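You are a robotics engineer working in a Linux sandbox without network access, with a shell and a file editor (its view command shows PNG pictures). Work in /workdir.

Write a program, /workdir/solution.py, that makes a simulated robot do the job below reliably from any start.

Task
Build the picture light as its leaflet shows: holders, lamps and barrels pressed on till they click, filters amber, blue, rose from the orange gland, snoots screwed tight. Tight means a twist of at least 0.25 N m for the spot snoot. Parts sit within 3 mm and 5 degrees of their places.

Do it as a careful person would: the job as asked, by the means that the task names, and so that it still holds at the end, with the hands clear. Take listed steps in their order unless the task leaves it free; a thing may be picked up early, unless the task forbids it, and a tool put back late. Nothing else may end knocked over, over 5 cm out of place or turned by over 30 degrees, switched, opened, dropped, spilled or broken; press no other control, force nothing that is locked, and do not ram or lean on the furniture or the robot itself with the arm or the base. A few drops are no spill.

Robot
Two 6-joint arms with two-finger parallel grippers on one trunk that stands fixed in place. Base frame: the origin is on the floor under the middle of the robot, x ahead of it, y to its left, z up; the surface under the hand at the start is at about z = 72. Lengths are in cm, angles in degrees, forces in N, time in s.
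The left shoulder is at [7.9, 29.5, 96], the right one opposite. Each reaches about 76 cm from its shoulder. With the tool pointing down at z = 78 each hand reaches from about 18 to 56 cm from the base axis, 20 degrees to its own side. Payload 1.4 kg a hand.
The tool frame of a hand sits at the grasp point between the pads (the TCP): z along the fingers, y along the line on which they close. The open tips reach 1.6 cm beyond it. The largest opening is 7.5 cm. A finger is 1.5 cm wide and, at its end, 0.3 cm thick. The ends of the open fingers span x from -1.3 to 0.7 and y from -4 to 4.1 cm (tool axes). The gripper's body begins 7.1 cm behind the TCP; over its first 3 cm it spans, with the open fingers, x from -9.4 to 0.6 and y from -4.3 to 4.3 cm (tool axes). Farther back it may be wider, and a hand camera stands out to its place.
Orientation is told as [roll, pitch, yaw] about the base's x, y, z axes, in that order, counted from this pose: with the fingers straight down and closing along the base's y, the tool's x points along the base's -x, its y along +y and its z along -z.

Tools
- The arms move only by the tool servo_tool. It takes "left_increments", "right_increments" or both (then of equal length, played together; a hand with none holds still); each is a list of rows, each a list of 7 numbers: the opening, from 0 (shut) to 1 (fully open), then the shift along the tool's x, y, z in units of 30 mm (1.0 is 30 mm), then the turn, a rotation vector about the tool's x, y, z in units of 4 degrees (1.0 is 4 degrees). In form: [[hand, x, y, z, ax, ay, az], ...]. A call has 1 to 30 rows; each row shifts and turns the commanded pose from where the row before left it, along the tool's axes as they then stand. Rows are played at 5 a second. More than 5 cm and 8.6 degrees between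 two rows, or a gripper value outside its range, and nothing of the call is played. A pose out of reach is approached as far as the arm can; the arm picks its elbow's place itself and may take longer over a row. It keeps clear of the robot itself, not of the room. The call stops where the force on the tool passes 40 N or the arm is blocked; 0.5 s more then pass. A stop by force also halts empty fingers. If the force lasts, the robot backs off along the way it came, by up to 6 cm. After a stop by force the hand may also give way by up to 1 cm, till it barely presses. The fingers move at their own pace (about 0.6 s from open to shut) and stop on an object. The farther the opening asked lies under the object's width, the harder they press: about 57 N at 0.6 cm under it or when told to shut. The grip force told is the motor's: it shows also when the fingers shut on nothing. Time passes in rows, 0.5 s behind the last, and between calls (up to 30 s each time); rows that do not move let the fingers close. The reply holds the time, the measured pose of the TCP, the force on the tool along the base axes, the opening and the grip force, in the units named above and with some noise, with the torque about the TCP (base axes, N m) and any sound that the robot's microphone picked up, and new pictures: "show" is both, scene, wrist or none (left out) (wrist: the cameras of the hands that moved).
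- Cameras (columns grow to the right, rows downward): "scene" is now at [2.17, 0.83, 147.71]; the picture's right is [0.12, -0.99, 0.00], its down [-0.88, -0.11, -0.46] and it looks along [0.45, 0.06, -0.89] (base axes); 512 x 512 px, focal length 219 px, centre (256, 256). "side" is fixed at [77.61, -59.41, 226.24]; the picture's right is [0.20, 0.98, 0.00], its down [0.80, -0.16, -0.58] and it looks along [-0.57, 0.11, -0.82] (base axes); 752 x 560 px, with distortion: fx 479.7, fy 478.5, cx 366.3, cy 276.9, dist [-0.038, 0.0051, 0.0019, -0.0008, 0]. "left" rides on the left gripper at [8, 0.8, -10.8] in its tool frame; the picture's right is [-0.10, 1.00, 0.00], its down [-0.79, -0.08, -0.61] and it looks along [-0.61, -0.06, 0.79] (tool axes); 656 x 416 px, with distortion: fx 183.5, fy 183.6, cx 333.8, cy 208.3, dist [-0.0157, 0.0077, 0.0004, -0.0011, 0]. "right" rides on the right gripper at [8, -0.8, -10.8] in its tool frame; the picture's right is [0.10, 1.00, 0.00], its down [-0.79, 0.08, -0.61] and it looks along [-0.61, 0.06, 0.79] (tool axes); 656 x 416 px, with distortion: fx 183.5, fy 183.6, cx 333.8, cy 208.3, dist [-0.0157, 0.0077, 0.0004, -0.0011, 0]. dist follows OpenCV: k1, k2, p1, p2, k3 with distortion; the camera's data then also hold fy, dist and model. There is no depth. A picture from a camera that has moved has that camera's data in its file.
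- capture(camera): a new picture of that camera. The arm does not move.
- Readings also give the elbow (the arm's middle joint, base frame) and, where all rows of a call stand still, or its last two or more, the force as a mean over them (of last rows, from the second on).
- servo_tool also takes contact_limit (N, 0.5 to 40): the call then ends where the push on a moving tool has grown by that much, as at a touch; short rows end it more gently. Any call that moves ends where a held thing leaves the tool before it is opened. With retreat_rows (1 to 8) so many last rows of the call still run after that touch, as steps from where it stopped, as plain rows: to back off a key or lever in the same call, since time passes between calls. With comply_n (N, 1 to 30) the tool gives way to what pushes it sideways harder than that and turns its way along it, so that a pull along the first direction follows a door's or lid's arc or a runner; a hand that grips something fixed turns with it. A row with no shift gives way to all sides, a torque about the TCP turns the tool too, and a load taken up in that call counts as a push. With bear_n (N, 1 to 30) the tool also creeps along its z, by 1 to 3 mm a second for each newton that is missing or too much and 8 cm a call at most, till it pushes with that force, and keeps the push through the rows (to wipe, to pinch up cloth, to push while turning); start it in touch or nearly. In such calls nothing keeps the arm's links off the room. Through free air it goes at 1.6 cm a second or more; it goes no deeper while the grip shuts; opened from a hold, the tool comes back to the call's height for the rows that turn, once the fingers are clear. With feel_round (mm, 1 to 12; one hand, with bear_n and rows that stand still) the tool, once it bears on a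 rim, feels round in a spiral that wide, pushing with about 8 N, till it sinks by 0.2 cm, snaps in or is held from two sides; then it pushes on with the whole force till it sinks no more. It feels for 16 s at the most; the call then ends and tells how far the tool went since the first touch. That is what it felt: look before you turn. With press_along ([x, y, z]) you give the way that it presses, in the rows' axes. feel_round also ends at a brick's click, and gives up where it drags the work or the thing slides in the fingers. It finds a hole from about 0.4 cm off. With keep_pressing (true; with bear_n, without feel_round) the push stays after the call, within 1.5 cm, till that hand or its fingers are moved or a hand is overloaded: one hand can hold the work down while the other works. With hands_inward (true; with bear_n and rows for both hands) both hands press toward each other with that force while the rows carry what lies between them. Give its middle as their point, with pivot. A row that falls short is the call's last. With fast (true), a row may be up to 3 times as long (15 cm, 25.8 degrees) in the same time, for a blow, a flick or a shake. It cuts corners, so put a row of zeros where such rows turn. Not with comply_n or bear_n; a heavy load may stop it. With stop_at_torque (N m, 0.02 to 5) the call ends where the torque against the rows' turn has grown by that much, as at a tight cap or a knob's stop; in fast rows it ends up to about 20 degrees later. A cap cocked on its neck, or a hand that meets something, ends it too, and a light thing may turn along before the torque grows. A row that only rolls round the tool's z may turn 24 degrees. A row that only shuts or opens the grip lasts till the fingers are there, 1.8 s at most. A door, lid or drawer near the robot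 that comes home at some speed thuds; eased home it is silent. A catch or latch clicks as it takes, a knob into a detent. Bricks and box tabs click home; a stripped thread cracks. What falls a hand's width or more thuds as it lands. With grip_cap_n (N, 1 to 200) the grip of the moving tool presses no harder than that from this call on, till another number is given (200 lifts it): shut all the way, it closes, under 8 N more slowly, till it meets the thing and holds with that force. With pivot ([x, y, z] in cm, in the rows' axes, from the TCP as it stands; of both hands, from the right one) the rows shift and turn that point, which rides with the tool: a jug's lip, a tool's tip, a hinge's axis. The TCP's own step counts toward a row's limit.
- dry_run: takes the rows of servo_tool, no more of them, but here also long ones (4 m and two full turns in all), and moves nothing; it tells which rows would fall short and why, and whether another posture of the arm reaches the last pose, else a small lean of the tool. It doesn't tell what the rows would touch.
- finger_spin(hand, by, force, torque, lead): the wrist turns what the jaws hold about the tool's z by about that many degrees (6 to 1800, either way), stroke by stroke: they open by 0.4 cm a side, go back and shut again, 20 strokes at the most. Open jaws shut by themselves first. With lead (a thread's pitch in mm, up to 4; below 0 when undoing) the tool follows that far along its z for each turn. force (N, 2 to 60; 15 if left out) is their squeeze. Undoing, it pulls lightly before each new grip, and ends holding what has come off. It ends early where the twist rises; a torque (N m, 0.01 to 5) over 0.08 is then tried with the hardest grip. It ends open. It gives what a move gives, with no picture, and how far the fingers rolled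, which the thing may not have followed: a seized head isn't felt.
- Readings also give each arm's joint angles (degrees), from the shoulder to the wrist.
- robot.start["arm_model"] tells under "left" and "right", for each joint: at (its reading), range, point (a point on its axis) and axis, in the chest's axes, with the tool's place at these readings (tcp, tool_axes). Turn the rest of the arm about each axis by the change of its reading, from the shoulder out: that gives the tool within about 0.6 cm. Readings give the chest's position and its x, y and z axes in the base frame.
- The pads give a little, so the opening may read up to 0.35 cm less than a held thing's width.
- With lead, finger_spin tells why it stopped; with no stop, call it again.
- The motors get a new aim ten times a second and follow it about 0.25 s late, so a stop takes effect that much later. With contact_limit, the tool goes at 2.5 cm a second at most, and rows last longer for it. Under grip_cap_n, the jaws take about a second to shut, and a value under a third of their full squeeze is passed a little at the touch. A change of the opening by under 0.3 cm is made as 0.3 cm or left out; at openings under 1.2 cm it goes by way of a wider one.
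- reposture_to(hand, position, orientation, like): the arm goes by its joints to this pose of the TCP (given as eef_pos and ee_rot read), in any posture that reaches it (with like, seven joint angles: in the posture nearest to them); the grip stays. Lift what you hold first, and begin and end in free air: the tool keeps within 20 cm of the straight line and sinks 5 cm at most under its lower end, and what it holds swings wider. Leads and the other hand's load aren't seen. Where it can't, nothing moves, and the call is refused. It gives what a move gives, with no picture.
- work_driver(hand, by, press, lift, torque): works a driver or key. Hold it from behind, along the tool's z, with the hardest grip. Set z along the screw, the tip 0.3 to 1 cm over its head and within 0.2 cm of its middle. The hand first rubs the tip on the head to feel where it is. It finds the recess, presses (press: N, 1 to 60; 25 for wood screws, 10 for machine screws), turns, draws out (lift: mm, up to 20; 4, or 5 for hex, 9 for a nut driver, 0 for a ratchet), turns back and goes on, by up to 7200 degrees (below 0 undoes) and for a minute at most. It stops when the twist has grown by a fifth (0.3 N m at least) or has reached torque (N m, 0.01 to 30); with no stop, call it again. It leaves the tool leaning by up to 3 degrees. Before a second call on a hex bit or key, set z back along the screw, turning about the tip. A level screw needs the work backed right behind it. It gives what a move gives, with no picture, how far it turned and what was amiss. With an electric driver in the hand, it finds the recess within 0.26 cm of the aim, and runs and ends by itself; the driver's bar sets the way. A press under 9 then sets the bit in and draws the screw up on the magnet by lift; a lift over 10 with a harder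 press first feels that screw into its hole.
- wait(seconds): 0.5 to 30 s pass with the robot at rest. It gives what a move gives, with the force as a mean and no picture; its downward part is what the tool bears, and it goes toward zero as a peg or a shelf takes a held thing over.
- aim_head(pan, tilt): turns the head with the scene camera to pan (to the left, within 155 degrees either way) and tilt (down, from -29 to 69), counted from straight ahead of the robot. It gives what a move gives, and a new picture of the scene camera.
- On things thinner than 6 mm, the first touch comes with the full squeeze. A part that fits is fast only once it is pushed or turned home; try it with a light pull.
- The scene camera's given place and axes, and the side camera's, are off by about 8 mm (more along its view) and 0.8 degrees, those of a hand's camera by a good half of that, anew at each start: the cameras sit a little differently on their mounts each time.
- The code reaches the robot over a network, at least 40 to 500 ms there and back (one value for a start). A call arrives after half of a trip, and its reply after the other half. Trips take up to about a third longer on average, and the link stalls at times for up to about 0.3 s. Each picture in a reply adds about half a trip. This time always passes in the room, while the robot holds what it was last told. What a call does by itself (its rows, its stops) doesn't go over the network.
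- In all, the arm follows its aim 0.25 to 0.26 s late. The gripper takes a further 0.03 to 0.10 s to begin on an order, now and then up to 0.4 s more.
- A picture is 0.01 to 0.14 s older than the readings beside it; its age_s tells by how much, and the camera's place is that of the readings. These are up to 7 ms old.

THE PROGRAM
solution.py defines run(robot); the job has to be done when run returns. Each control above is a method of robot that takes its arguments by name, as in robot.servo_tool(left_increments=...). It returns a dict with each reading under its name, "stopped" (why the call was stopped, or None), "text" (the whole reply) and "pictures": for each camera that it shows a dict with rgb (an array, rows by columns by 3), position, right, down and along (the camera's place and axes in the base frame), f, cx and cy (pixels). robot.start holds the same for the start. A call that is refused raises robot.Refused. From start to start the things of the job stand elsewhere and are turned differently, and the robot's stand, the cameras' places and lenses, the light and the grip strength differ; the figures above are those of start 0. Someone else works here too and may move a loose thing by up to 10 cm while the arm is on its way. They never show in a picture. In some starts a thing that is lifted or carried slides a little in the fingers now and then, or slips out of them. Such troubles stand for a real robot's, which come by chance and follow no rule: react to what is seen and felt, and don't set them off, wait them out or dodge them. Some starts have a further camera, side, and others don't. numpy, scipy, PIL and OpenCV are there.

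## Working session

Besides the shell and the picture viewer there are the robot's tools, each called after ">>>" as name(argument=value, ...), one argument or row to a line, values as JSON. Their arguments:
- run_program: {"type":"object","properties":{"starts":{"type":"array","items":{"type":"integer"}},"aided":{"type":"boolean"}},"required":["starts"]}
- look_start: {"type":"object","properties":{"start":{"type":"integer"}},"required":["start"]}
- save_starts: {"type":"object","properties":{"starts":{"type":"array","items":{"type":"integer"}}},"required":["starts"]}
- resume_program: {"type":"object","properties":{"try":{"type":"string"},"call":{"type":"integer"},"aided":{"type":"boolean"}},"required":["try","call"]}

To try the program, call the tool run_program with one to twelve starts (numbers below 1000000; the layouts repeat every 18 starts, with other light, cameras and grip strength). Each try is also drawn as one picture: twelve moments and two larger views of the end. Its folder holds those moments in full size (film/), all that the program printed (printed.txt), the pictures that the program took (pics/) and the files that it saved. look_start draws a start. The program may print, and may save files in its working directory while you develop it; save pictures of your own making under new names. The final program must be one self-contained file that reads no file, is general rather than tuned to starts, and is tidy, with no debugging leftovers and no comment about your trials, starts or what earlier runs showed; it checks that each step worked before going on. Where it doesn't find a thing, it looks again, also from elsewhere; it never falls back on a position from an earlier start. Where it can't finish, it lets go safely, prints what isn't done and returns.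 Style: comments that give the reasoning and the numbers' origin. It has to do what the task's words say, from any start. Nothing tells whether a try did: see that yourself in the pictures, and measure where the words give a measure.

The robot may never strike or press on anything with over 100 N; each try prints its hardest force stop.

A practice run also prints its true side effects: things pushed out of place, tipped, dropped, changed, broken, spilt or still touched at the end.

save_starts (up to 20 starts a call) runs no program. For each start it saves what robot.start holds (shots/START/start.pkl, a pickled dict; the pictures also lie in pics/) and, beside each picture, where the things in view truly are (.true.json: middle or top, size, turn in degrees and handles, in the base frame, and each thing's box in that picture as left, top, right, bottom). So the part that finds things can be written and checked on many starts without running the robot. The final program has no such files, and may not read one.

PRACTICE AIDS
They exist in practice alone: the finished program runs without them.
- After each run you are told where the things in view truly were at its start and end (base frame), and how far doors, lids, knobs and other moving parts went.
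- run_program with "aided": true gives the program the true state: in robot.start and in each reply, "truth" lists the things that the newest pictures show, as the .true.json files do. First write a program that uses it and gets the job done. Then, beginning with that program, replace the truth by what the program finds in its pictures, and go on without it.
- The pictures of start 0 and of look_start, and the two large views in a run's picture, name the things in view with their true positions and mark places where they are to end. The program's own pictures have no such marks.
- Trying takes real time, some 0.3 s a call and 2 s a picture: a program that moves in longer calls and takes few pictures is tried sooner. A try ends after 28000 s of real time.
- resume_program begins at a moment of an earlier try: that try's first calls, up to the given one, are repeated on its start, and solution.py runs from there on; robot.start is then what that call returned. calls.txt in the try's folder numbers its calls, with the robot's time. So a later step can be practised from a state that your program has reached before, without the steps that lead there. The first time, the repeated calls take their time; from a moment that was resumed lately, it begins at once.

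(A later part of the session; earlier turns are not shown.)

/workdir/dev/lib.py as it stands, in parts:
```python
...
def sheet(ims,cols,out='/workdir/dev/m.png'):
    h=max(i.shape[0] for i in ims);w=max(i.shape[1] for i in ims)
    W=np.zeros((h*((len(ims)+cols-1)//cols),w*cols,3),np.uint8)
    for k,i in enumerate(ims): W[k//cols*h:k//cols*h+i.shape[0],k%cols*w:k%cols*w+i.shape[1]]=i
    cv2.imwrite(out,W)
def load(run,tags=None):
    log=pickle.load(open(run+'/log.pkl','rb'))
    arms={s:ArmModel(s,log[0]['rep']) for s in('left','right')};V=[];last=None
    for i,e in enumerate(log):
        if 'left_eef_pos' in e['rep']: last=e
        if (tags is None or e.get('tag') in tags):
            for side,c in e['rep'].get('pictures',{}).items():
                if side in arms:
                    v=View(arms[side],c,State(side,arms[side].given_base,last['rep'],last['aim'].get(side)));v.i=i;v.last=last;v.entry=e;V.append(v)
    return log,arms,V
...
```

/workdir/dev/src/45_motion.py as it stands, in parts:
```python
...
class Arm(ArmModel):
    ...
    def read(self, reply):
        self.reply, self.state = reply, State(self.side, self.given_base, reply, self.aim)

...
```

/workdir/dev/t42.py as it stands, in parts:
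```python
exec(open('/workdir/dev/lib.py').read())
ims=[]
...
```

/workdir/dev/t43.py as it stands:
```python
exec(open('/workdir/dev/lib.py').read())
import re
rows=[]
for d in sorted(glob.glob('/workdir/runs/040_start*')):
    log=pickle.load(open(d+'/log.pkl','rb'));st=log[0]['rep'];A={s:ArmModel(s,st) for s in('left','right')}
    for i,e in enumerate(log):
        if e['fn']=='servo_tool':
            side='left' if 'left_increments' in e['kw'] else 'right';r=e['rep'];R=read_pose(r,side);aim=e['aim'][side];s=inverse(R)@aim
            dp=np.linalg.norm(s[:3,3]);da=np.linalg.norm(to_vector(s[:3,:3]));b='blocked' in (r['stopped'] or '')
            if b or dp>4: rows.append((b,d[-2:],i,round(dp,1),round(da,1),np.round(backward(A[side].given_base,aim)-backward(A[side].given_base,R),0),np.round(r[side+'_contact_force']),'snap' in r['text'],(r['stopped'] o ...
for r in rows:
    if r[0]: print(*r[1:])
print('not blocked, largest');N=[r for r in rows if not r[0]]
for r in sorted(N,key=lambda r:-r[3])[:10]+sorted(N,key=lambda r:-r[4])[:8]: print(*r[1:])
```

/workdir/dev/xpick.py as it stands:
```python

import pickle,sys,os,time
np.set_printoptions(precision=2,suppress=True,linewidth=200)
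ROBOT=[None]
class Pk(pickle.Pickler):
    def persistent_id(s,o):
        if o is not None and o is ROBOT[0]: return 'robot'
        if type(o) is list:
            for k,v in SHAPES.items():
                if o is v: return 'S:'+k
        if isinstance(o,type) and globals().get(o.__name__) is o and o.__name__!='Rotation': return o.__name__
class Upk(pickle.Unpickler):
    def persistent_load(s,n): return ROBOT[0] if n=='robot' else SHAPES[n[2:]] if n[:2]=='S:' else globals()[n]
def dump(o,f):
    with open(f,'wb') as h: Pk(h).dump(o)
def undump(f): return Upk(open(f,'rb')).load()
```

```bash
cd /workdir; sed -n '/FETCH/,$p' runs/040_start50/out.txt | cut -c1-200 | head -120
```

```text
[111 206s] FETCH holder [ 29.68 -39.7   76.22] tilt 1 slot 2 right cost 0.2 lean 5.0 width 4.9
[117 227s] seen 1 0.71 [-0.15 -0.12 -0.01] [ 0.08 -0.02 -0.86]
[118 232s] reach [-0.5   0.18 -0.36] step [-0.    3.53  0.   -2.45  0.    0.  ] lag [-0.29  0.67  0.56 -0.63  0.53 -0.24] lean [ 0.41  0.93 -0.5 ]
[119 235s] reach [-0.15  0.03 -0.12] step [-0.    2.38  0.   -1.67  0.    0.  ] lag [ 0.04  0.7  -0.01 -0.77 -0.04  0.55] lean [ 0.04 -0.04  0.06]
[120 237s] width 4.84
[122 239s] held holder [0.86 0.8 ] lean 4.6 moved [ 0.09 -0.17 -0.  ]
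[122 239s] MOUNT holder 2 cost 0.1 spin 180
[126 244s] held holder [0.89 0.76] lean 4.2 moved [-0.03  0.05 -0.04]
[126 244s] bar 0.98
[126 244s] hover 0.65 sunk 0.3 in-area mm2 3.84 [ 0.  0. -0.]
[129 248s] held holder [0.88 0.78] lean 4.1 moved [-0.   -0.02  0.06]
[129 248s] bar 0.99
[133 256s] peck 0 aim [ 0.  0. -0.] reached [-0.39  0.57 -0.42] chance 0.24 holder[45.3, -11.1, 78.8] y-87 t4
[134 258s] straight [ 0.26  0.13 -0.  ] [-0.05  0.01  1.07] [-5.47 -2.64  5.48]
[135 260s] press 14 [-0.11  0.01  1.02] [ 2.05  0.36 13.59] False
[136 261s] press 22 [-0.17  0.03  0.93] [ 1.05  0.04 20.26] False
[137 263s] press 28 [-0.34 -0.05  0.74] [ 0.54 -1.1  26.07] False
[138 264s] press 33 [-0.64 -0.16  0.29] [ 1.41 -0.96 29.86] False
[139 266s]   | servo_tool stopped in row 5 (right hand): the arm was blocked; the commanded pose is now the measured one
[141 268s] TROUBLE stopped in row 5 (right hand): the arm was blocked; the commanded pose is now the measured one
[142 272s] stop? 5.7 4.1 [ 48.07 -24.79  73.2 ] 0
[142 272s] MOUNT holder 2 cost 4.1 spin 180
[146 292s] held holder [0.88 0.79] lean 3.9 moved [-0.02  0.02 -0.  ]
[146 292s] bar 0.99
[146 292s] hover 0.65 sunk 0.3 in-area mm2 3.84 [ 0.  0. -0.]
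[149 297s] held holder [0.86 0.77] lean 4.2 moved [0.02 0.   0.02]
[149 297s] bar 0.99
[150 299s] peck 0 aim [ 0.  0. -0.] reached [ 0.93  0.28 -2.22] chance 0.59 holder[45.4, -11.1, 78.6] y-87 t4
[151 302s] straight [-0.23 -0.32  0.  ] [ 0.07 -0.    0.56] [-5.53 -2.7   4.23]
[152 303s] press 14 [-0.   -0.01  0.28] [ 0.3   0.32 10.87] False
[153 305s]   | servo_tool heard: snap
[153 305s] press 22 [-0.07  0.03 -0.14] [ 0.82  0.44 18.18] True
[154 307s] unloaded [0.07 0.02 0.03] [-0.97  0.06  1.64]
[156 311s] CHECKPOINT n1 call 156
[156 311s] FETCH holder [ 57.8  -24.59  76.01] tilt 0 slot 1 right cost 0.6 lean 15.0 width 4.9
[160 316s] seen 1 0.66 [-0.08 -0.07 -0.02] [-0.04  0.01  2.45]
[161 321s] reach [ 0.48 -0.17  0.86] step [ 0.01  1.63  0.   -1.15 -0.   -0.01] lag [ 0.48  2.08 -0.54  0.13  0.66  0.38] lean [ 0.02 -1.59  0.07]
[162 325s] reach [-0.12 -0.17  0.15] step [ 0.    1.19  0.   -0.85 -0.   -0.  ] lag [ 0.46  1.72 -0.63 -0.44  0.04 -0.54] lean [ 0.02 -0.19 -0.31]
[163 327s] width 4.84
[165 329s] held holder [0.85 0.86] lean 14.1 moved [-0.15 -0.12  0.05]
[165 329s] MOUNT holder 1 cost 0.2 spin 180
[169 333s] held holder [0.94 0.84] lean 14.0 moved [-0.01 -0.01  0.  ]
[169 333s] bar 0.97
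[169 333s] hover 0.67 sunk 0.3 in-area mm2 3.84 [0.   0.04 0.  ]
[172 338s] held holder [0.9  0.83] lean 14.0 moved [-0.   -0.02  0.01]
[172 338s] bar 0.96
[175 344s] peck 0 aim [0.  0.4 0. ] reached [ 0.32  1.67 -0.92] chance 0.16 holder[45.1, 0.0, 78.7] y-88 t4
[177 348s] straight [ 0.48 -0.41  0.  ] [-0.16 -0.03  1.06] [-5.39 -4.32  6.14]
[178 350s] press 14 [-0.2  -0.09  1.03] [ 1.8   0.93 13.89] False
[179 351s] press 22 [-0.34 -0.14  0.85] [ 1.43  0.54 21.42] False
[180 353s] press 28 [-0.61 -0.27  0.57] [-0.94 -0.67 26.57] False
[181 354s]   | servo_tool stopped in row 5 (right hand): the arm was blocked; the commanded pose is now the measured one
[183 356s] TROUBLE stopped in row 5 (right hand): the arm was blocked; the commanded pose is now the measured one
[184 361s] stop? 5.8 4.2 [ 48.07 -24.79  73.2 ] 0
[184 361s] MOUNT holder 1 cost 4.2 spin 180
[188 380s] held holder [0.85 0.77] lean 14.0 moved [-0. -0. -0.]
[188 380s] bar 0.96
[188 380s] hover 0.67 sunk 0.3 in-area mm2 3.84 [ 0.    0.04 -0.  ]
[190 383s] held holder [0.92 0.82] lean 14.1 moved [ 0.01 -0.01  0.  ]
[190 383s] bar 0.97
[191 385s] peck 0 aim [ 0.   0.4 -0. ] reached [ 1.26  0.8  -1.79] chance 0.38 holder[45.2, -0.1, 78.6] y-88 t3
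[192 387s] straight [ 0.16  0.21 -0.  ] [0.04 0.05 0.46] [-5.19 -4.27  5.24]
[193 389s] press 14 [-0.03  0.11  0.22] [ 0.81  0.23 11.51] False
[194 391s]   | servo_tool heard: snap
[194 391s] press 22 [-0.11 -0.02 -0.2 ] [ 0.41  0.74 18.81] True
[195 392s] unloaded [0.1  0.05 0.01] [-0.29  0.48  1.93]
[197 397s] CHECKPOINT n2 call 197
[197 397s] FETCH holder [ 45.47 -44.63  73.71] tilt 68 slot 0 right cost 2.6 lean 35.0 width 4.9
[201 404s] seen 1 0.58 [-0.04 -0.1   0.  ] [-0.13  0.1   0.74]
[202 408s] reach [-0.25  0.03 -0.12] step [-0.01  1.88  0.   -2.   -0.    0.01] lag [ 0.49  1.23 -0.16 -0.74 -0.04  0.42] lean [-0.21 -0.38 -0.01]
[203 410s] width 4.9
[205 412s] held holder [0.86 0.81] lean 34.4 moved [ 0.09 -0.06  0.12]
[205 412s] MOUNT holder 0 cost 1.6 spin 180
[210 421s] held holder [0.97 0.92] lean 33.7 moved [-0.07  0.02  0.  ]
[210 421s] bar 0.96
[210 421s] hover 0.68 sunk 0.3 in-area mm2 4.48 [ 0.  0. -0.]
[212 424s] held holder [0.97 0.92] lean 33.5 moved [-0.01 -0.    0.02]
[212 424s] bar 0.95
[213 426s] peck 0 aim [ 0.  0. -0.] reached [ 1.62 -0.18 -0.94] chance 0.25 holder[44.9, 10.8, 78.6] y91 t4
[214 428s] straight [ 0.07  0.28 -0.  ] [0.   0.07 0.64] [-4.68 -6.01  5.26]
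[215 430s] press 14 [-0.15 -0.02  0.3 ] [ 1.19  1.02 12.05] False
[216 432s] press 22 [-0.4  -0.36 -0.07] [-0.59 -0.58 19.2 ] False
[217 434s]   | servo_tool heard: snap
[217 434s]   | servo_tool stopped in row 5 (right hand): the arm was blocked; the commanded pose is now the measured one
[219 436s] TROUBLE stopped in row 5 (right hand): the arm was blocked; the commanded pose is now the measured one
[220 440s] stop? 5.5 5.0 [ 48.07 -22.04  74.03] 68
[220 440s] MOUNT holder 0 cost 5.0 spin 180
[224 460s] held holder [0.65 0.76] lean 31.0 moved [-0.17 -0.05  0.11]
[224 460s] bar slid? 0.21 0.16 [-1.31  0.92] [ 0.   -0.    4.55]
[224 460s] bar 0.21
[224 460s] TROUBLE the bar is not where it was
[234 474s] TROUBLE the bar was not found again
[244 516s] TROUBLE the bar was not found again
[246 555s]   | servo_tool heard: pop
[246 555s]   | servo_tool stopped in row 8 (right hand): the force on the tool changed by as much as was asked; the commanded pose now lies on the row's line, as far along as the tool got
[257 563s] stop? 5.8 inf [ 48.07 -22.04  74.03] 68
[263 603s] held holder [0.72 0.7 ] lean 31.0 moved [-0.18 -0.    0.21]
[264 607s] put down [-0.13 -0.03 -0.55]
[267 611s] seen 1 0.74 [-0.07 -0.19 -0.04] [-0.09  0.   -1.02]
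[267 611s] FETCH holder [ 47.81 -25.01  75.11] tilt 67 slot 0 right cost 3.8 lean 25.0 width 4.9
[271 614s] seen 1 0.74 [ 0.05 -0.03 -0.04] [-0.07 -0.   -0.54]
[272 618s] reach [-0.19  0.06  0.71] step [-0.01  1.88  0.   -2.14 -0.    0.02] lag [-0.22  1.97 -0.1  -2.1   0.   -0.79] lean [ 1.1   1.39 -0.18]
[273 623s] reach [ 0.1  -0.02  0.5 ] step [-0.01  1.32  0.   -1.52 -0.    0.01] lag [ 0.34  2.    0.15 -1.39 -0.68 -0.54] lean [ 0.27  0.68 -0.12]
[274 627s] reach [-0.16  0.05  0.57] step [-0.01  1.32  0.   -1.52 -0.    0.01] lag [-0.    2.16 -0.01 -2.03 -0.68  0.29] lean [0.47 1.09 0.27]
[275 629s] width 4.9
[277 631s] held holder [0.76 0.7 ] lean 23.8 moved [ 0.03 -0.03  0.14]
[277 631s] MOUNT holder 0 cost 1.0 spin 180
[282 640s] held holder [0.84 0.78] lean 23.3 moved [-0.05  0.    0.03]
[282 640s] bar slid? 0.09 0.95 [0.04 1.93] [ 0.   -0.   -5.79]
[282 640s] bar 0.95
[282 640s] hover 0.68 sunk 0.3 in-area mm2 4.32 [0. 0. 0.]
[285 646s] held holder [0.81 0.79] lean 23.1 moved [-0.02 -0.04  0.02]
[285 646s] bar 0.88
[286 648s] peck 0 aim [0. 0. 0.] reached [-1.18 -1.08  0.4 ] chance 0.13 holder[39.8, 10.0, 78.6] y97 t3
[288 652s] straight [ 0.34 -0.01  0.  ] [-0.08 -0.21  0.77] [-3.72 -5.63  5.26]
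[289 654s] press 14 [-0.26 -0.23  0.59] [ 0.38  0.56 11.93] False
[290 656s] press 22 [-0.46 -0.44  0.12] [ 0.42  0.47 19.09] False
[291 657s]   | servo_tool heard: snap
[291 657s] press 28 [-0.7  -0.66 -0.37] [-2.56 -4.   24.68] True
[292 659s] unloaded [-0.03 -0.23  0.27] [-1.64 -1.54  2.66]
```

```bash
cd /workdir; grep -h "\] press\|MOUNT\|blocked\|unloaded" runs/040_start48/out.txt runs/040_start49/out.txt | cut -c1-120 | head -120
```

```text
[173 384s] MOUNT holder 2 cost 0.1 spin 180
[186 405s] press 14 [-0.15  0.06  0.58] [-0.27 -0.69 11.21] False
[187 406s] press 22 [-0.21  0.05  0.16] [-0.46 -0.04 17.94] False
[188 408s] press 28 [-0.29  0.05 -0.08] [-0.48 -0.24 23.01] True
[189 410s] unloaded [-0.08  0.06  0.07] [-0.51  0.24  1.23]
[199 428s] MOUNT holder 1 cost 0.1 spin 180
[215 454s] press 14 [-0.57 -0.57  1.  ] [-0.95 -0.89 11.96] False
[216 456s] press 22 [-0.8  -0.75  0.75] [ 1.56  0.73 21.77] False
[217 458s] press 28 [-1.   -0.75  0.57] [-0.92 -1.49 26.43] False
[218 460s]   | servo_tool stopped in row 5 (right hand): the arm was blocked; the commanded pose is now the measured one
[220 461s] TROUBLE stopped in row 5 (right hand): the arm was blocked; the commanded pose is now the measured one
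[221 466s] MOUNT holder 1 cost 4.1 spin 180
[233 502s] press 14 [-0.03  0.04  0.19] [ 0.92  0.89 11.82] False
[234 503s] press 22 [-0.19 -0.03 -0.23] [-2.02 -1.63 18.59] True
[235 505s] unloaded [ 0.09  0.07 -0.05] [-2.08 -1.42  1.11]
[294 685s] MOUNT holder 0 cost 3.5 spin 0
[306 707s] press 14 [-0.17  0.13  0.41] [ 0.96 -0.34 11.75] False
[307 709s] press 22 [-0.41  0.21 -0.05] [ 0.96 -0.3  18.06] False
[308 710s] press 28 [-0.67  0.34 -0.46] [-1.21  0.28 23.93] True
[309 712s] unloaded [-0.06 -0.07 -0.01] [-1.68  0.08  0.44]
[345 789s] MOUNT lamp 2 cost 0.7 spin 0
[360 818s] press 14 [-0.1  -0.05 -0.1 ] [ 2.68  0.91 14.23] False
[361 819s] press 22 [-0.17 -0.08 -0.21] [ 0.98  0.41 20.74] False
[362 821s] press 28 [-0.42 -0.2  -0.47] [-1.21 -0.88 25.49] False
[363 822s] press 33 [-0.62 -0.19 -0.93] [-1.23 -1.59 28.88] True
[364 824s] unloaded [-0.07  0.   -0.13] [-1.36 -0.63  2.99]
[381 857s] MOUNT lamp 1 cost 0.4 spin 180
[406 902s] press 14 [-0.45  0.08  0.27] [ 1.19 -0.9  12.84] False
[407 903s] press 22 [-0.6   0.14  0.06] [-0.02  0.53 19.9 ] False
[408 905s] press 28 [-0.84  0.5  -0.42] [-0.35 -0.68 25.59] True
[409 907s] unloaded [-0.23  0.03  0.22] [ 1.37 -1.29  3.87]
[438 960s] MOUNT lamp 0 cost 0.4 spin 180
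[459 998s] press 14 [-0.42  0.47  0.64] [ 0.06 -0.34 12.08] False
[460 999s] press 22 [-0.83  0.62  0.4 ] [ 0.42 -0.35 20.29] False
[461 1001s] press 28 [-1.09  0.66 -0.09] [ 1.11 -0.59 25.11] False
[462 1002s] press 33 [-1.14  0.76 -0.14] [ 2.27 -1.19 29.37] False
[463 1005s]   | servo_tool stopped in row 5 (left hand): the arm was blocked; the commanded pose is now the measured one
[465 1006s] TROUBLE stopped in row 5 (left hand): the arm was blocked; the commanded pose is now the measured one
[471 1020s] MOUNT lamp 0 cost 4.4 spin 180
[492 1056s] press 14 [-0.31  0.08  0.09] [ 1.36 -0.39 12.93] False
[493 1058s] press 22 [-0.58  0.27 -0.08] [-0.57  0.64 20.24] False
[494 1060s] press 28 [-0.92  0.45 -0.66] [ 1.06 -0.03 23.98] False
[495 1062s] press 33 [-0.97  0.58 -0.78] [ 0.82 -0.27 29.24] True
[496 1063s] unloaded [-0.15 -0.02  0.06] [-0.34  0.52  3.63]
[509 1088s] MOUNT barrel 2 cost 0.1 spin 100
[522 1109s] press 14 [-0.08 -0.07  0.37] [ 0.72  0.67 13.22] False
[523 1111s] press 22 [-0.3  -0.12 -0.05] [ 0.89  0.21 18.61] True
[524 1113s] unloaded [-0.02  0.07  0.11] [-0.64  0.33  2.16]
[536 1138s] MOUNT barrel 1 cost 0.5 spin 80
[554 1168s] press 14 [-0.24 -0.02  0.29] [ 1.42  0.63 13.08] False
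[555 1170s] press 22 [-0.44 -0.18 -0.27] [ 0.87  0.04 19.06] True
[556 1172s] unloaded [-0.    0.07  0.07] [ 0.08 -0.07  1.71]
[568 1196s] MOUNT barrel 0 cost 1.5 spin 180
[584 1224s] press 14 [-0.35 -0.17  0.49] [ 1.46  0.3  12.47] False
[585 1226s] press 22 [-0.7   0.02 -0.01] [ 1.26  0.83 19.09] False
[586 1227s] press 28 [-0.9   0.1  -0.55] [ 1.34  1.77 22.34] True
[587 1229s] unloaded [-0.13 -0.19  0.02] [ 1.42 -0.23  1.54]
[599 1257s] MOUNT amber 0 cost 0.3 spin 330
[604 1268s] MOUNT amber 0 cost 0.7 spin 200
[656 1356s] MOUNT blue 1 cost 0.2 spin 120
[693 1428s] MOUNT blue 1 cost 0.2 spin 30
[725 1482s] MOUNT rose 2 cost 0.3 spin 50
[772 1568s] MOUNT snoot 0 cost 1.0 spin 70
[877 1752s] MOUNT snoot 0 cost 1.4 spin 310
[1067 2213s] MOUNT snoot 1 cost 0.9 spin 300
[100 182s] MOUNT holder 2 cost 0.1 spin 180
[113 202s] press 14 [-0.   -0.04  0.57] [-0.53 -0.2  10.17] False
[114 203s] press 22 [-0.06 -0.07  0.29] [-0.13  0.7  16.15] False
[115 205s] press 28 [-0.09 -0.05  0.18] [-0.87 -0.28 21.98] False
[116 206s] press 33 [-0.33 -0.21 -0.27] [ 0.44  0.1  24.99] True
[117 208s] unloaded [-0.05 -0.13  0.06] [-1.08 -0.23 -0.21]
[128 232s] MOUNT holder 1 cost 0.1 spin 180
[139 250s] press 14 [ 0.08 -0.03  0.39] [-0.34 -0.59 10.8 ] False
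[140 251s] press 22 [ 0.02 -0.05 -0.08] [-0.62 -0.73 16.96] False
[141 253s] press 28 [-0.05 -0.08 -0.33] [ 0.86  0.64 23.19] True
[142 255s] unloaded [ 0.08 -0.01 -0.02] [-0.57 -0.24  1.18]
[172 358s] MOUNT holder 0 cost 1.9 spin 180
[187 384s] press 14 [-0.22  0.03  0.47] [-0.66 -1.31 11.99] False
[188 386s] press 22 [-0.42 -0.12 -0.15] [-0.42 -0.35 18.52] False
[189 388s] press 28 [-0.57 -0.4  -0.53] [-1.07 -1.09 23.85] True
[190 389s] unloaded [ 0.05 -0.07  0.14] [-2.95 -2.86  1.51]
[207 427s] MOUNT lamp 1 cost 1.4 spin 0
[224 457s] press 14 [0.02 0.16 0.24] [ 0.9  -0.98 13.35] False
[225 459s] press 22 [-0.02  0.21  0.1 ] [ 0.71 -0.52 20.83] False
[226 461s] press 28 [-0.12  0.44 -0.23] [-0.5   0.94 25.73] True
[227 462s] unloaded [0.04 0.1  0.2 ] [-1.67  1.59  3.07]
[243 498s] MOUNT lamp 0 cost 0.1 spin 180
[373 717s] MOUNT lamp 0 cost 0.2 spin 0
```

```bash
cd /workdir; OMP_NUM_THREADS=1 python3 dev/t43.py; python3 - <<'E'
import pickle
log=pickle.load(open('/workdir/runs/040_start50/log.pkl','rb'))
for i in (137,138,139,180,181,216,217):
    r=log[i]['rep'];print(i,r['time_s'],len(log[i]['kw']['right_increments']),r['right_contact_force'],r.get('right_mean force'),r['right_joint angles'])
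print(log[139]['rep']['text'])
E
```

```text
45 320 15.6 26.8 [ 0.  8.  5. 13. -4. -0.] [0. 1. 5.] True row 5
46 241 15.4 25.9 [ 0. 12.  6.  8.  5.  0.] [-0.  2.  7.] False row 5
46 257 15.6 26.3 [ 0. 11.  7.  8.  5. -0.] [-1.  2.  6.] False row 5
46 293 16.2 27.4 [-0.  9.  5. 12.  8.  0.] [0. 2. 3.] False row 5
47 183 14.3 25.1 [ 0.  8.  4. 12.  8. -0.] [-1. -0.  4.] False row 5
48 218 13.4 20.5 [ 0. 11.  6.  3. -1.  0.] [1. 0. 7.] False row 5
48 463 16.8 32.9 [ 0. 11.  8. 14.  5. -0.] [1. 0. 4.] False row 5
50 139 11.1 12.0 [ 0. 11.  6. -5. -2.  0.] [ 1. -0.  4.] False row 5
50 181 13.3 19.3 [ 0. 11.  6.  2.  1. -0.] [0. 2. 6.] False row 5
50 217 17.0 28.4 [-0. 10.  6. 11.  7. -0.] [3. 2. 4.] True row 5
51 215 14.7 21.3 [-0. 12.  8.  2. -1.  0.] [-0.  1.  6.] False row 4
51 237 15.1 23.1 [ 0. 12.  7.  4. -2.  0.] [0. 0. 6.] False row 4
52 173 14.0 21.5 [-0. 11.  6.  4.  0. -0.] [-0.  0.  6.] False row 5
53 200 16.1 27.1 [-0.  9.  5. 13.  1.  1.] [1. 0. 4.] False row 5
53 216 14.4 26.1 [-0.  7.  5. 14. -0. -0.] [ 0. -1.  4.] True row 5
not blocked, largest
47 602 29.1 16.1 [ 30.  39. -38. -12.  -9. -44.] [-0. -0.  0.] False row 6
48 462 14.0 27.2 [ 0.  9.  6. 11.  4.  0.] [ 1. -1. 30.] False 
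48 495 13.8 26.4 [-0.  9.  6. 11.  4.  0.] [ 1.  0. 30.] True 
50 216 13.0 21.2 [-0.  9.  4.  8.  5. -0.] [ 0. -0. 20.] False 
50 291 12.8 21.2 [-0. 10.  4.  7.  4. -0.] [-3. -5. 25.] True 
46 256 12.5 20.8 [-0.  9.  5.  6.  4. -0.] [ 2.  1. 27.] False 
46 240 12.4 20.6 [-0. 10.  5.  6.  4.  0.] [ 3.  3. 28.] False 
48 586 12.3 24.1 [ 0.  7.  5. 11. -8.  0.] [ 1.  1. 22.] True 
47 145 12.2 18.3 [ 0. 10.  6.  2.  0. -0.] [-1. -1. 30.] False 
51 236 12.2 18.7 [ 0. 10.  5.  3. -1. -0.] [-1. -0. 29.] False 
48 462 14.0 27.2 [ 0.  9.  6. 11.  4.  0.] [ 1. -1. 30.] False 
48 495 13.8 26.4 [-0.  9.  6. 11.  4.  0.] [ 1.  0. 30.] True 
48 586 12.3 24.1 [ 0.  7.  5. 11. -8.  0.] [ 1.  1. 22.] True 
48 308 11.7 22.9 [-0.  7.  4.  7. 13.  0.] [-1.  0. 24.] True 
48 461 12.0 22.9 [ 0.  8.  5. 10.  3.  0.] [ 1. -1. 26.] False 
48 494 11.8 22.3 [-0.  8.  5.  9.  4.  0.] [ 2. -1. 25.] False 
50 216 13.0 21.2 [-0.  9.  4.  8.  5. -0.] [ 0. -0. 20.] False 
50 291 12.8 21.2 [-0. 10.  4.  7.  4. -0.] [-3. -5. 25.] True 
137 262.8 5 [-0.3, -1.5, 26.1] [0.54, -1.1, 26.07] [25.0, 51.1, 0.0, 71.0, 55.3, 91.1, 10.9]
138 264.4 5 [2.5, -0.9, 29.9] [1.41, -0.96, 29.86] [24.9, 51.7, 0.0, 71.2, 55.2, 90.9, 10.9]
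139 266.4 5 [0.9, -0.4, 4.5] [2.09, -0.82, 33.57] [24.8, 50.9, 0.0, 70.6, 55.3, 90.6, 10.9]
180 352.8 5 [-1.9, -1.8, 26.3] [-0.94, -0.67, 26.57] [38.1, 55.5, 0.0, 61.7, 54.9, 100.4, 42.7]
181 354.5 5 [0.1, 1.5, 6.5] [-0.4, 0.15, 29.67] [38.1, 55.3, 0.0, 61.1, 54.9, 100.5, 42.7]
216 431.7 5 [0.3, -0.2, 20.0] [-0.59, -0.58, 19.2] [51.3, 62.3, 0.0, 53.5, 42.4, 116.0, 42.5]
217 433.8 5 [3.0, 2.5, 3.5] [-1.31, -1.96, 24.56] [51.4, 62.9, 0.0, 52.4, 42.1, 116.4, 42.7]
time_s: 266.4
left_eef_pos: [22.77, 38.9, 104.09]
left_ee_rot: [1.6, -18.4, 26.9]
left_contact_force: [0.1, 0.2, 0.4]
left_mean force: [1.67, 0.33, 1.18]
left_torque: [0.01, 0.03, -0.01]
left_width: 7.51
left_grip_force: 0.1
left_joint angles: [-26.5, -23.0, 0.0, 108.3, 76.3, 91.8, 0.4]
left_elbow: [-1.48, 26.3, 120.3]
right_eef_pos: [45.23, -11.18, 80.72]
right_ee_rot: [0.0, -3.2, 13.8]
right_contact_force: [0.9, -0.4, 4.5]
right_mean force: [2.09, -0.82, 33.57]
right_torque: [0.08, 0.01, -0.01]
right_width: 4.84
right_grip_force: 57.1
right_joint angles: [24.8, 50.9, 0.0, 70.6, 55.3, 90.6, 10.9]
right_elbow: [26.4, -20.59, 112.7]
right joints allow a turn about the tool's z of: [110.0, -130.0]
chest position: [-0.02, -0.01, 95.99]
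chest axes: [[1.0, 0.0, 0.0001], [0.0, 1.0, 0.0], [-0.0001, 0.0, 1.0]]
stops so far: 1
stopped in row 5 (right hand): the arm was blocked; the commanded pose is now the measured one
```

```bash
cd /workdir; awk '/^\[2[0-9][0-9] |^\[3[0-9][0-9] /' runs/040_start49/out.txt | cut -c1-210 | sed -n '1,100p'
```

```text
[200 415s] width 3.41
[202 417s] held lamp [0.96 0.88] lean 16.2 moved [ 0.17  0.03 -0.06]
[207 427s] plug 0.71 38.2
[207 427s] MOUNT lamp 1 cost 1.4 spin 0
[213 438s] held lamp [1.02 1.  ] lean 16.6 moved [ 0.01  0.03 -0.08]
[213 438s] bar 1.0
[213 438s] stack 0.99 [-1.46  0.99  0.22] [-0.02 -0.11  0.  ]
[213 438s] hover 0.6 sunk 0.3 in-area mm2 1.44 [0.04 0.   0.  ]
[219 448s] held lamp [0.99 0.93] lean 16.8 moved [ 0.01  0.   -0.03]
[219 448s] bar 1.0
[219 448s] stack 0.97 [-1.45  1.17  0.39] [-0.03 -0.06  0.  ]
[221 452s] peck 0 aim [0.4 0.  0. ] reached [ 0.33 -1.59  3.02] chance 0.01 holder[38.5, -4.3, 77.7] y-93 t0 t lamp[38.4, -4.4, 82.1] y-93 t5
[223 456s] straight [-0.58  0.35  0.  ] [0.03 0.13 0.28] [-5.11  3.73  4.16]
[224 457s] press 14 [0.02 0.16 0.24] [ 0.9  -0.98 13.35] False
[225 459s] press 22 [-0.02  0.21  0.1 ] [ 0.71 -0.52 20.83] False
[226 461s]   | servo_tool heard: snap
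[226 461s] press 28 [-0.12  0.44 -0.23] [-0.5   0.94 25.73] True
[227 462s] unloaded [0.04 0.1  0.2 ] [-1.67  1.59  3.07]
[229 467s] CHECKPOINT n4 call 229
[229 467s] FETCH lamp [24.67 25.74 74.93] tilt 0 slot 0 left cost 1.4 lean 5.0 width 3.38
[233 474s] seen 1 0.57 [ 0.19 -0.07 -0.01] [ 0.03 -0.   -0.  ]
[234 479s] reach [-0.84  0.35 -0.4 ] step [-0.01  3.69  0.   -2.77  0.    0.01] lag [ 0.15  0.57  0.1  -0.45 -0.54 -0.33] lean [ 0.39  1.4  -0.1 ]
[235 483s] reach [-0.05 -0.09 -0.1 ] step [-0.01  3.24  0.   -2.44  0.    0.01] lag [-0.24  0.73 -0.06 -0.24  0.16  0.49] lean [-0.47 -0.87  0.05]
[236 485s] width 3.37
[238 486s] held lamp [1.01 1.06] lean 7.6 moved [ 0.25  0.08 -0.02]
[243 498s] plug 0.68 68.6
[243 498s] MOUNT lamp 0 cost 0.1 spin 180
[249 507s] held lamp [1.08 1.01] lean 7.6 moved [ 0.   -0.01  0.01]
[249 507s] bar 0.97
[249 507s] stack 0.99 [-1.08  0.41 -0.21] [ 0.02 -0.09 -0.  ]
[249 507s] hover 0.59 sunk 0.3 in-area mm2 1.6 [ 0.  0. -0.]
[251 510s] held lamp [1.04 0.98] lean 7.7 moved [-0.    0.    0.01]
[251 510s] bar 0.97
[251 510s] stack 0.97 [-1.27  0.45 -0.2 ] [ 0.02 -0.11  0.01]
[256 519s] peck 0 aim [ 0.  0. -0.] reached [-0.5   0.37  2.6 ] chance 0.12 t lamp[39.0, 6.6, 82.1] y67 t6 holder[39.0, 6.7, 77.7] y87 t1
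[260 526s] peck 1 aim [-0.4   1.2   1.56] reached [0.6  2.02 2.42] chance 0.07 t lamp[39.1, 6.7, 82.0] y67 t5 holder[39.0, 6.7, 77.6] y87 t1
[266 536s] peck 2 aim [-0.8   1.6   2.12] reached [-1.78  3.28  2.88] chance 0.1 t lamp[38.8, 6.8, 82.1] y66 t5 holder[39.0, 6.7, 77.6] y87 t1
[272 546s] peck 3 aim [-0.8  1.6  2.3] reached [-2.48  3.13  2.45] chance 0.04 t lamp[38.8, 6.8, 82.1] y68 t5 holder[39.0, 6.7, 77.6] y87 t0
[274 548s] held lamp [1.05 0.99] lean 7.8 moved [ 0.   -0.01  0.01]
[274 548s] bar 0.97
[274 548s] stack 0.98 [-1.08  0.14 -0.16] [ 0.02 -0.1   0.  ]
[278 555s] peck 4 aim [-0.8   1.6   2.27] reached [-1.29  1.21  3.2 ] chance 0.16 t lamp[39.0, 6.7, 82.1] y66 t5 holder[39.0, 6.7, 77.6] y87 t0
[281 560s] peck 5 aim [-0.4  1.6  2.4] reached [-0.08  2.2   2.82] chance 0.14 t lamp[39.0, 6.7, 82.0] y65 t5 holder[39.0, 6.7, 77.6] y87 t0
[285 567s] peck 6 aim [-0.4   1.2   2.45] reached [-0.44  1.79  2.81] chance 0.16 t lamp[39.0, 6.7, 82.0] y70 t5 holder[39.0, 6.7, 77.6] y87 t0
[288 573s] peck 7 aim [0.   0.8  2.47] reached [0.48 0.8  2.9 ] chance 0.1 t lamp[39.1, 6.6, 82.0] y64 t6 holder[39.0, 6.7, 77.6] y87 t0
[290 574s] held lamp [1.02 0.97] lean 7.9 moved [ 0.   -0.    0.01]
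[290 574s] bar 0.97
[290 574s] stack 0.95 [-1.1  -0.08 -0.17] [ 0.02 -0.11  0.01]
[294 582s] peck 8 aim [-1.2   2.    2.52] reached [-1.92  2.55  3.27] chance 0.1 t lamp[38.9, 6.8, 82.1] y68 t6 holder[39.0, 6.7, 77.6] y87 t0
[300 592s] peck 9 aim [-0.8   2.    2.57] reached [-0.95  2.96  3.55] chance 0.09 t lamp[39.0, 6.9, 82.1] y68 t6 holder[39.0, 6.7, 77.6] y87 t0
[304 599s] peck 10 aim [-1.2   0.8   2.64] reached [-1.12  1.1   3.19] chance 0.12 t lamp[38.9, 6.7, 82.0] y62 t6 holder[39.0, 6.7, 77.6] y87 t0
[310 609s] peck 11 aim [0.   0.8  2.66] reached [0.1  1.72 3.29] chance 0.09 t lamp[39.1, 6.8, 82.0] y71 t6 holder[39.0, 6.7, 77.6] y87 t0
[312 610s] held lamp [1.01 0.94] lean 7.9 moved [-0.    0.01 -0.  ]
[312 610s] bar 0.97
[312 610s] stack 0.98 [-1.07 -0.35 -0.36] [ 0.01 -0.1   0.01]
[316 618s] peck 12 aim [-0.4  0.   2.7] reached [-0.46  1.2   2.99] chance 0.08 t lamp[39.0, 6.8, 82.0] y64 t6 holder[39.0, 6.7, 77.6] y87 t0
[320 625s] peck 13 aim [0.4 0.  2.7] reached [-0.33  0.07  2.89] chance 0.07 t lamp[39.0, 6.7, 82.0] y65 t7 holder[39.0, 6.7, 77.6] y87 t0
[325 633s] peck 14 aim [0.8  0.4  2.71] reached [0.65 0.26 2.93] chance 0.08 t lamp[39.1, 6.7, 82.0] y70 t7 holder[39.0, 6.7, 77.6] y87 t0
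[331 643s] peck 15 aim [-2.    0.8   2.73] reached [-1.11  1.63  3.11] chance 0.07 t lamp[38.9, 6.8, 82.1] y61 t6 holder[39.0, 6.7, 77.6] y87 t0
[333 645s] held lamp [1.08 1.03] lean 8.0 moved [0. 0. 0.]
[333 645s] bar 0.97
[333 645s] stack 0.97 [-1.09 -0.19 -0.31] [ 0.01 -0.1   0.  ]
[337 652s] peck 16 aim [-0.4   3.2   2.73] reached [0.1  3.55 3.9 ] chance 0.02 t lamp[39.0, 7.0, 82.1] y69 t6 holder[39.0, 6.7, 77.6] y87 t0
[341 659s] peck 17 aim [-2.   0.8  2.8] reached [-1.69  0.87  3.09] chance 0.1 t lamp[38.8, 6.7, 82.1] y66 t6 holder[39.0, 6.7, 77.6] y87 t0
[345 666s] peck 18 aim [-2.4  1.2  2.8] reached [-2.2   1.11  3.29] chance 0.08 t lamp[38.8, 6.7, 82.1] y62 t6 holder[39.0, 6.7, 77.6] y87 t0
[349 673s] peck 19 aim [-1.2 -0.4  2.8] reached [-1.72 -0.45  3.15] chance 0.06 t lamp[38.9, 6.7, 82.0] y71 t6 holder[39.0, 6.7, 77.6] y87 t0
[351 675s] held lamp [1.12 1.02] lean 8.1 moved [-0.   -0.02  0.  ]
[351 675s] bar 0.97
[351 675s] stack 0.99 [-0.99 -0.29 -0.21] [ 0.02 -0.11  0.  ]
[354 681s] peck 20 aim [0.8 0.  2.8] reached [1.31 0.8  3.07] chance 0.08 t lamp[39.1, 6.7, 82.0] y62 t7 holder[39.0, 6.7, 77.6] y87 t0
[358 688s] peck 21 aim [ 0.   -0.8   2.81] reached [ 0.08 -0.68  3.  ] chance 0.07 t lamp[39.0, 6.5, 82.0] y66 t7 holder[39.0, 6.7, 77.6] y87 t0
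[363 696s] peck 22 aim [0.4  2.8  2.81] reached [-0.1   2.64  3.57] chance 0.08 t lamp[39.0, 6.9, 82.1] y68 t6 holder[39.0, 6.7, 77.6] y87 t0
[366 702s] peck 23 aim [0.8  2.4  2.84] reached [0.51 3.01 3.49] chance 0.06 t lamp[39.0, 6.9, 82.1] y61 t6 holder[39.0, 6.7, 77.6] y87 t0
[367 703s] TROUBLE the lamp does not find its socket
[373 717s] plug 0.74 130.2
[373 717s] MOUNT lamp 0 cost 0.2 spin 0
[379 727s] held lamp [1.08 1.04] lean 8.3 moved [ 0.01  0.01 -0.01]
[379 727s] bar 0.99
[379 727s] stack 0.99 [ 0.32 -0.57  0.17] [ 0.03 -0.01  0.  ]
[379 727s] hover 0.6 sunk 0.3 in-area mm2 1.92 [0. 0. 0.]
[381 730s] held lamp [1.04 1.01] lean 8.4 moved [0.   0.01 0.  ]
[381 730s] bar 0.98
[381 730s] stack 0.99 [ 0.22 -0.54  0.01] [ 0.02 -0.03  0.01]
[382 733s] peck 0 aim [0. 0. 0.] reached [ 1.59 -0.93  5.99] chance 0.0 t lamp[39.3, 6.6, 82.3] y116 t5 holder[39.0, 6.7, 77.6] y87 t0
[384 736s] peck 1 aim [0.   0.   0.85] reached [ 2.13 -0.51  5.98] chance 0.0 t lamp[39.3, 6.6, 82.3] y116 t5 holder[39.0, 6.7, 77.6] y87 t0
[390 746s] peck 2 aim [-3.2   0.4   2.02] reached [-2.49 -0.33  3.5 ] chance 0.05 t lamp[38.9, 6.6, 82.1] y115 t5 holder[39.0, 6.7, 77.6] y87 t0
[396 756s] peck 3 aim [-3.2   0.4   2.38] reached [-1.89 -0.65  3.65] chance 0.03 t lamp[38.9, 6.6, 82.1] y117 t5 holder[39.0, 6.7, 77.6] y87 t0
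[398 758s] held lamp [1.08 1.03] lean 8.5 moved [0. 0. 0.]
[398 758s] bar 0.97
[398 758s] stack 1.0 [ 0.28 -0.44  0.22] [ 0.02 -0.03  0.  ]
```

```bash
cd /workdir; cat dev/t42.py; grep -h "plug" runs/040_start*/out.txt runs/038_start36/out.txt; python3 - <<'E'
exec(open('/workdir/dev/lib.py').read())
import re
ims=[]
for run in ['040_start48','040_start49','040_start50']:
    log=pickle.load(open('/workdir/runs/'+run+'/log.pkl','rb'))
    for l in open('/workdir/runs/'+run+'/out.txt'):
        m=re.match(r'\[(\d+) \d+s\] plug (.*)',l)
        if m:
            e=log[int(m[1])];side=e['kw']['camera'];rgb=e['rep']['pictures'][side]['rgb']
            c=rgb[110:230,290:410][...,::-1];im=cv2.resize(c,None,fx=3,fy=3,interpolation=cv2.INTER_CUBIC);cv2.putText(im,run[-2:]+' '+m[1]+' '+m[2],(3,12),0,.45,(0,255,255));ims.append(im)
sheet(ims,4)
E
```

```text
exec(open('/workdir/dev/lib.py').read())
ims=[]
for run,start in zip(sys.argv[1::2],sys.argv[2::2]):
  log=pickle.load(open('/workdir/runs/'+run+'/log.pkl','rb'));st=pickle.load(open('/workdir/runs/'+start+'/log.pkl','rb'))[0]['rep']
  for v in captures(run,start):
    S=v.entry['state'];o='left' if v.arm.side=='right' else 'right'
    if o in S['held'] and S['held'][o][0]=='lamp':
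        last=[e for e in log[:v.i] if 'left_eef_pos' in e['rep']][-1];a=ArmModel(o,st);a.adopt(S['errors'][o]);a.base=S['base'][o]
        lamp=Thing('lamp',a.true_pose(State(o,a.given_base,last['rep'],last['aim'][o]))@S['held'][o][1])
        end = Thing("lamp", lamp.frame, lamp.solids[:2])
        G=best_guesses([v],[end.at(end.frame @ pose(rotation=turn(2, spin))) for spin in range(0, 180, 6)], [], lattice(1.2, 0.06) @ end.frame[:3, :3].T)
        e=G[0][1];fit_things([v], [e], [], (0.1, 0.1, 0.5, 2, 2, 5), (2, 1.5, 1.5), e.frame @ pose(Z))
        print(run,v.i,np.round(plug_turn(v,lamp),2),[(round(s,2),int(heading(g.frame[:3,0]@lamp.frame[:3,:3]))) for s,g in G[1:8]],(e.frame[:3,3]-lamp.frame[:3,3]).round(1))
        ims.append(overlay(v,[e],scale=5,crop=around(v,e.middle,25),label=str(v.i)))
sheet(ims,6)
[345 789s] plug 0.71 43.4
[381 857s] plug 0.66 91.2
[438 960s] plug 0.66 135.1
[471 1020s] plug 0.58 1.6
[207 427s] plug 0.71 38.2
[243 498s] plug 0.68 68.6
[373 717s] plug 0.74 130.2
[310 700s] plug 0.76 69.7
[321 721s] plug 0.56 138.4
[252 461s] plug 144.0 0.35 -0.01 [-0.17 -0.07  0.96]
[252 461s] TROUBLE the lamp's plug does not show clearly
[259 472s] plug 6.0 0.69 0.08 [-0.45 -0.1   0.37]
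[293 536s] plug 63.0 0.75 0.02 [-0.63 -0.09 -0.17]
[328 599s] plug 160.5 0.36 -0.11 [-0.67 -0.04  0.63]
```

View /workdir/dev/m.png

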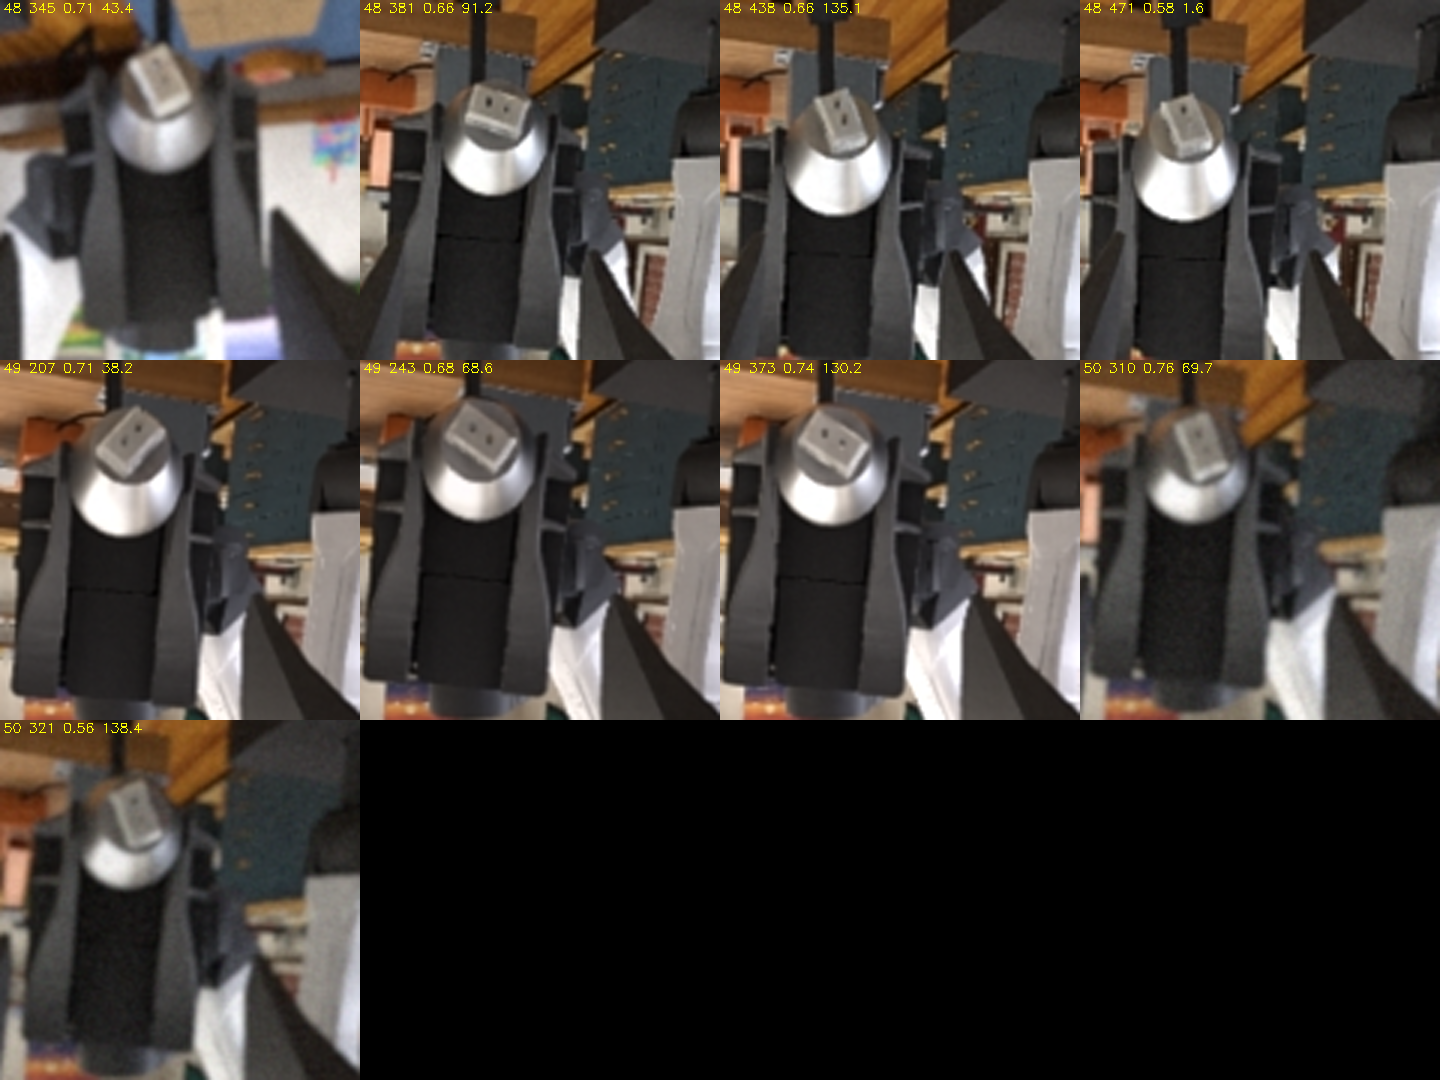

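```bash
cd /workdir; for f in runs/03[4-9]_start*/out.txt runs/040_start*/out.txt; do grep -h "plug \|peck 0 .*lamp\|peck 1 .*lamp" $f | sed "s|^|${f:5:11} |" | sed 's/aim.*chance//' | cut -c1-140; done; cat dev/off.py | head -40
```

```text
038_start36 [252 461s] plug 144.0 0.35 -0.01 [-0.17 -0.07  0.96]
038_start36 [252 461s] TROUBLE the lamp's plug does not show clearly
038_start36 [259 472s] plug 6.0 0.69 0.08 [-0.45 -0.1   0.37]
038_start36 [272 494s] peck 0  0.68 holder[34.9, 4.9, 77.6] y-89 t1 t lamp[34.8, 4.9, 81.7] y92 t5
038_start36 [293 536s] plug 63.0 0.75 0.02 [-0.63 -0.09 -0.17]
038_start36 [307 560s] peck 0  0.15 holder[35.1, -6.1, 77.6] y-89 t0 t lamp[35.2, -5.9, 82.1] y89 t5
038_start36 [328 599s] plug 160.5 0.36 -0.11 [-0.67 -0.04  0.63]
038_start36 [340 619s] peck 0  0.09 holder[34.7, 15.9, 77.6] y92 t1 t lamp[34.7, 16.0, 81.9] y98 t4
038_start36 [345 627s] peck 1  0.19 holder[34.7, 15.9, 77.6] y92 t0 t lamp[34.5, 15.9, 82.1] y100 t3
040_start48 [345 789s] plug 0.71 43.4
040_start48 [358 814s] peck 0  0.73 holder[45.2, -10.9, 77.6] y-88 t1 t lamp[45.1, -10.9, 81.6] y-86 t2
040_start48 [381 857s] plug 0.66 91.2
040_start48 [395 882s] peck 0  0.0 holder[45.0, 0.1, 77.7] y-89 t1 t lamp[45.4, -0.1, 82.4] y-86 t3
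040_start48 [399 889s] peck 1  0.0 holder[45.0, 0.1, 77.7] y-89 t1 t lamp[45.4, 0.0, 82.4] y-86 t3
040_start48 [438 960s] plug 0.66 135.1
040_start48 [451 982s] peck 0  0.11 t lamp[44.8, 10.9, 82.0] y-86 t4 holder[44.7, 11.1, 77.6] y91 t0
040_start48 [455 989s] peck 1  0.16 t lamp[44.7, 11.1, 81.9] y-85 t4 holder[44.7, 11.1, 77.6] y91 t0
040_start48 [471 1020s] plug 0.58 1.6
040_start48 [484 1042s] peck 0  0.08 t lamp[44.8, 11.0, 82.0] y-88 t4 holder[44.7, 11.1, 77.6] y91 t0
040_start48 [490 1052s] peck 1  0.48 t lamp[44.6, 11.1, 81.6] y-88 t4 holder[44.7, 11.1, 77.6] y91 t0
040_start49 [207 427s] plug 0.71 38.2
040_start49 [221 452s] peck 0  0.01 holder[38.5, -4.3, 77.7] y-93 t0 t lamp[38.4, -4.4, 82.1] y-93 t5
040_start49 [243 498s] plug 0.68 68.6
040_start49 [256 519s] peck 0  0.12 t lamp[39.0, 6.6, 82.1] y67 t6 holder[39.0, 6.7, 77.7] y87 t1
040_start49 [260 526s] peck 1  0.07 t lamp[39.1, 6.7, 82.0] y67 t5 holder[39.0, 6.7, 77.6] y87 t1
040_start49 [373 717s] plug 0.74 130.2
040_start49 [382 733s] peck 0  0.0 t lamp[39.3, 6.6, 82.3] y116 t5 holder[39.0, 6.7, 77.6] y87 t0
040_start49 [384 736s] peck 1  0.0 t lamp[39.3, 6.6, 82.3] y116 t5 holder[39.0, 6.7, 77.6] y87 t0
040_start50 [310 700s] plug 0.76 69.7
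040_start50 [321 721s] plug 0.56 138.4
040_start50 [338 750s] peck 0  0.0 t lamp[40.1, 10.2, 82.4] y2 t5 holder[39.9, 10.1, 77.7] y97 t2
040_start50 [341 756s] peck 1  0.0 t lamp[40.2, 10.1, 82.4] y2 t5 holder[39.9, 10.1, 77.7] y97 t2
"""offline bench from truth"""
exec(open('/workdir/dev/lib.py').read())
ALL=pickle.load(open('/workdir/dev/alltruth.pkl','rb'))
NAMES={'lamp holder':'holder','spot lamp':'lamp','spot barrel':'barrel','spot snoot':'snoot','rose filter':'rose','blue filter':'blue','amber filter':'amber'}
BOARDS=pickle.load(open('/workdir/dev/boards.pkl','rb')) if os.path.exists('/workdir/dev/boards.pkl') else {}
class Dummy:
    def __init__(s,n): s.start=pickle.load(open(f'/workdir/shots/{n}/start.pkl','rb'))
def offline(n,seed=0):
    rng=np.random.default_rng(seed);B=Bench(Dummy(n));T=ALL[n%18]
    b=[t for t in T if t['name']=='ceiling bar'][0]
    B.bar.frame=pose([*b['centre'][:2],BOARD_TOP],turn(2,b['yaw']))@pose([.9,0,0])
    if b['yaw']>0: B.bar.frame=B.bar.frame@pose(rotation=turn(2,180))
    B.board.frame=B.bar.frame@pose([0,-2.06,0])
    B.around=surroundings(B.board)
    for t in T:
        if t['name'] in NAMES:
            k=NAMES[t['name']];tilt=t.get('tilt') or 0
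            R=turn(2,t['yaw']) if tilt<5 else turn(2,rng.uniform(0,360))@turn(1,tilt)@turn(2,90 if 60<tilt<75 else 0)
            p=Thing(k,pose(rotation=R));p.frame=shifted(p.frame,np.array(t['centre'])-p.middle);B.loose.append(p)
    return B
Bench.bar_lost=False;Bench.last_place=None;Arm.clicks=0;Arm.task=None;Arm.failed=[]
def _ga(s,n):
    if n=='friction': s.friction=FRICTION.copy();return s.friction
    raise AttributeError(n)
Arm.__getattr__=_ga
```

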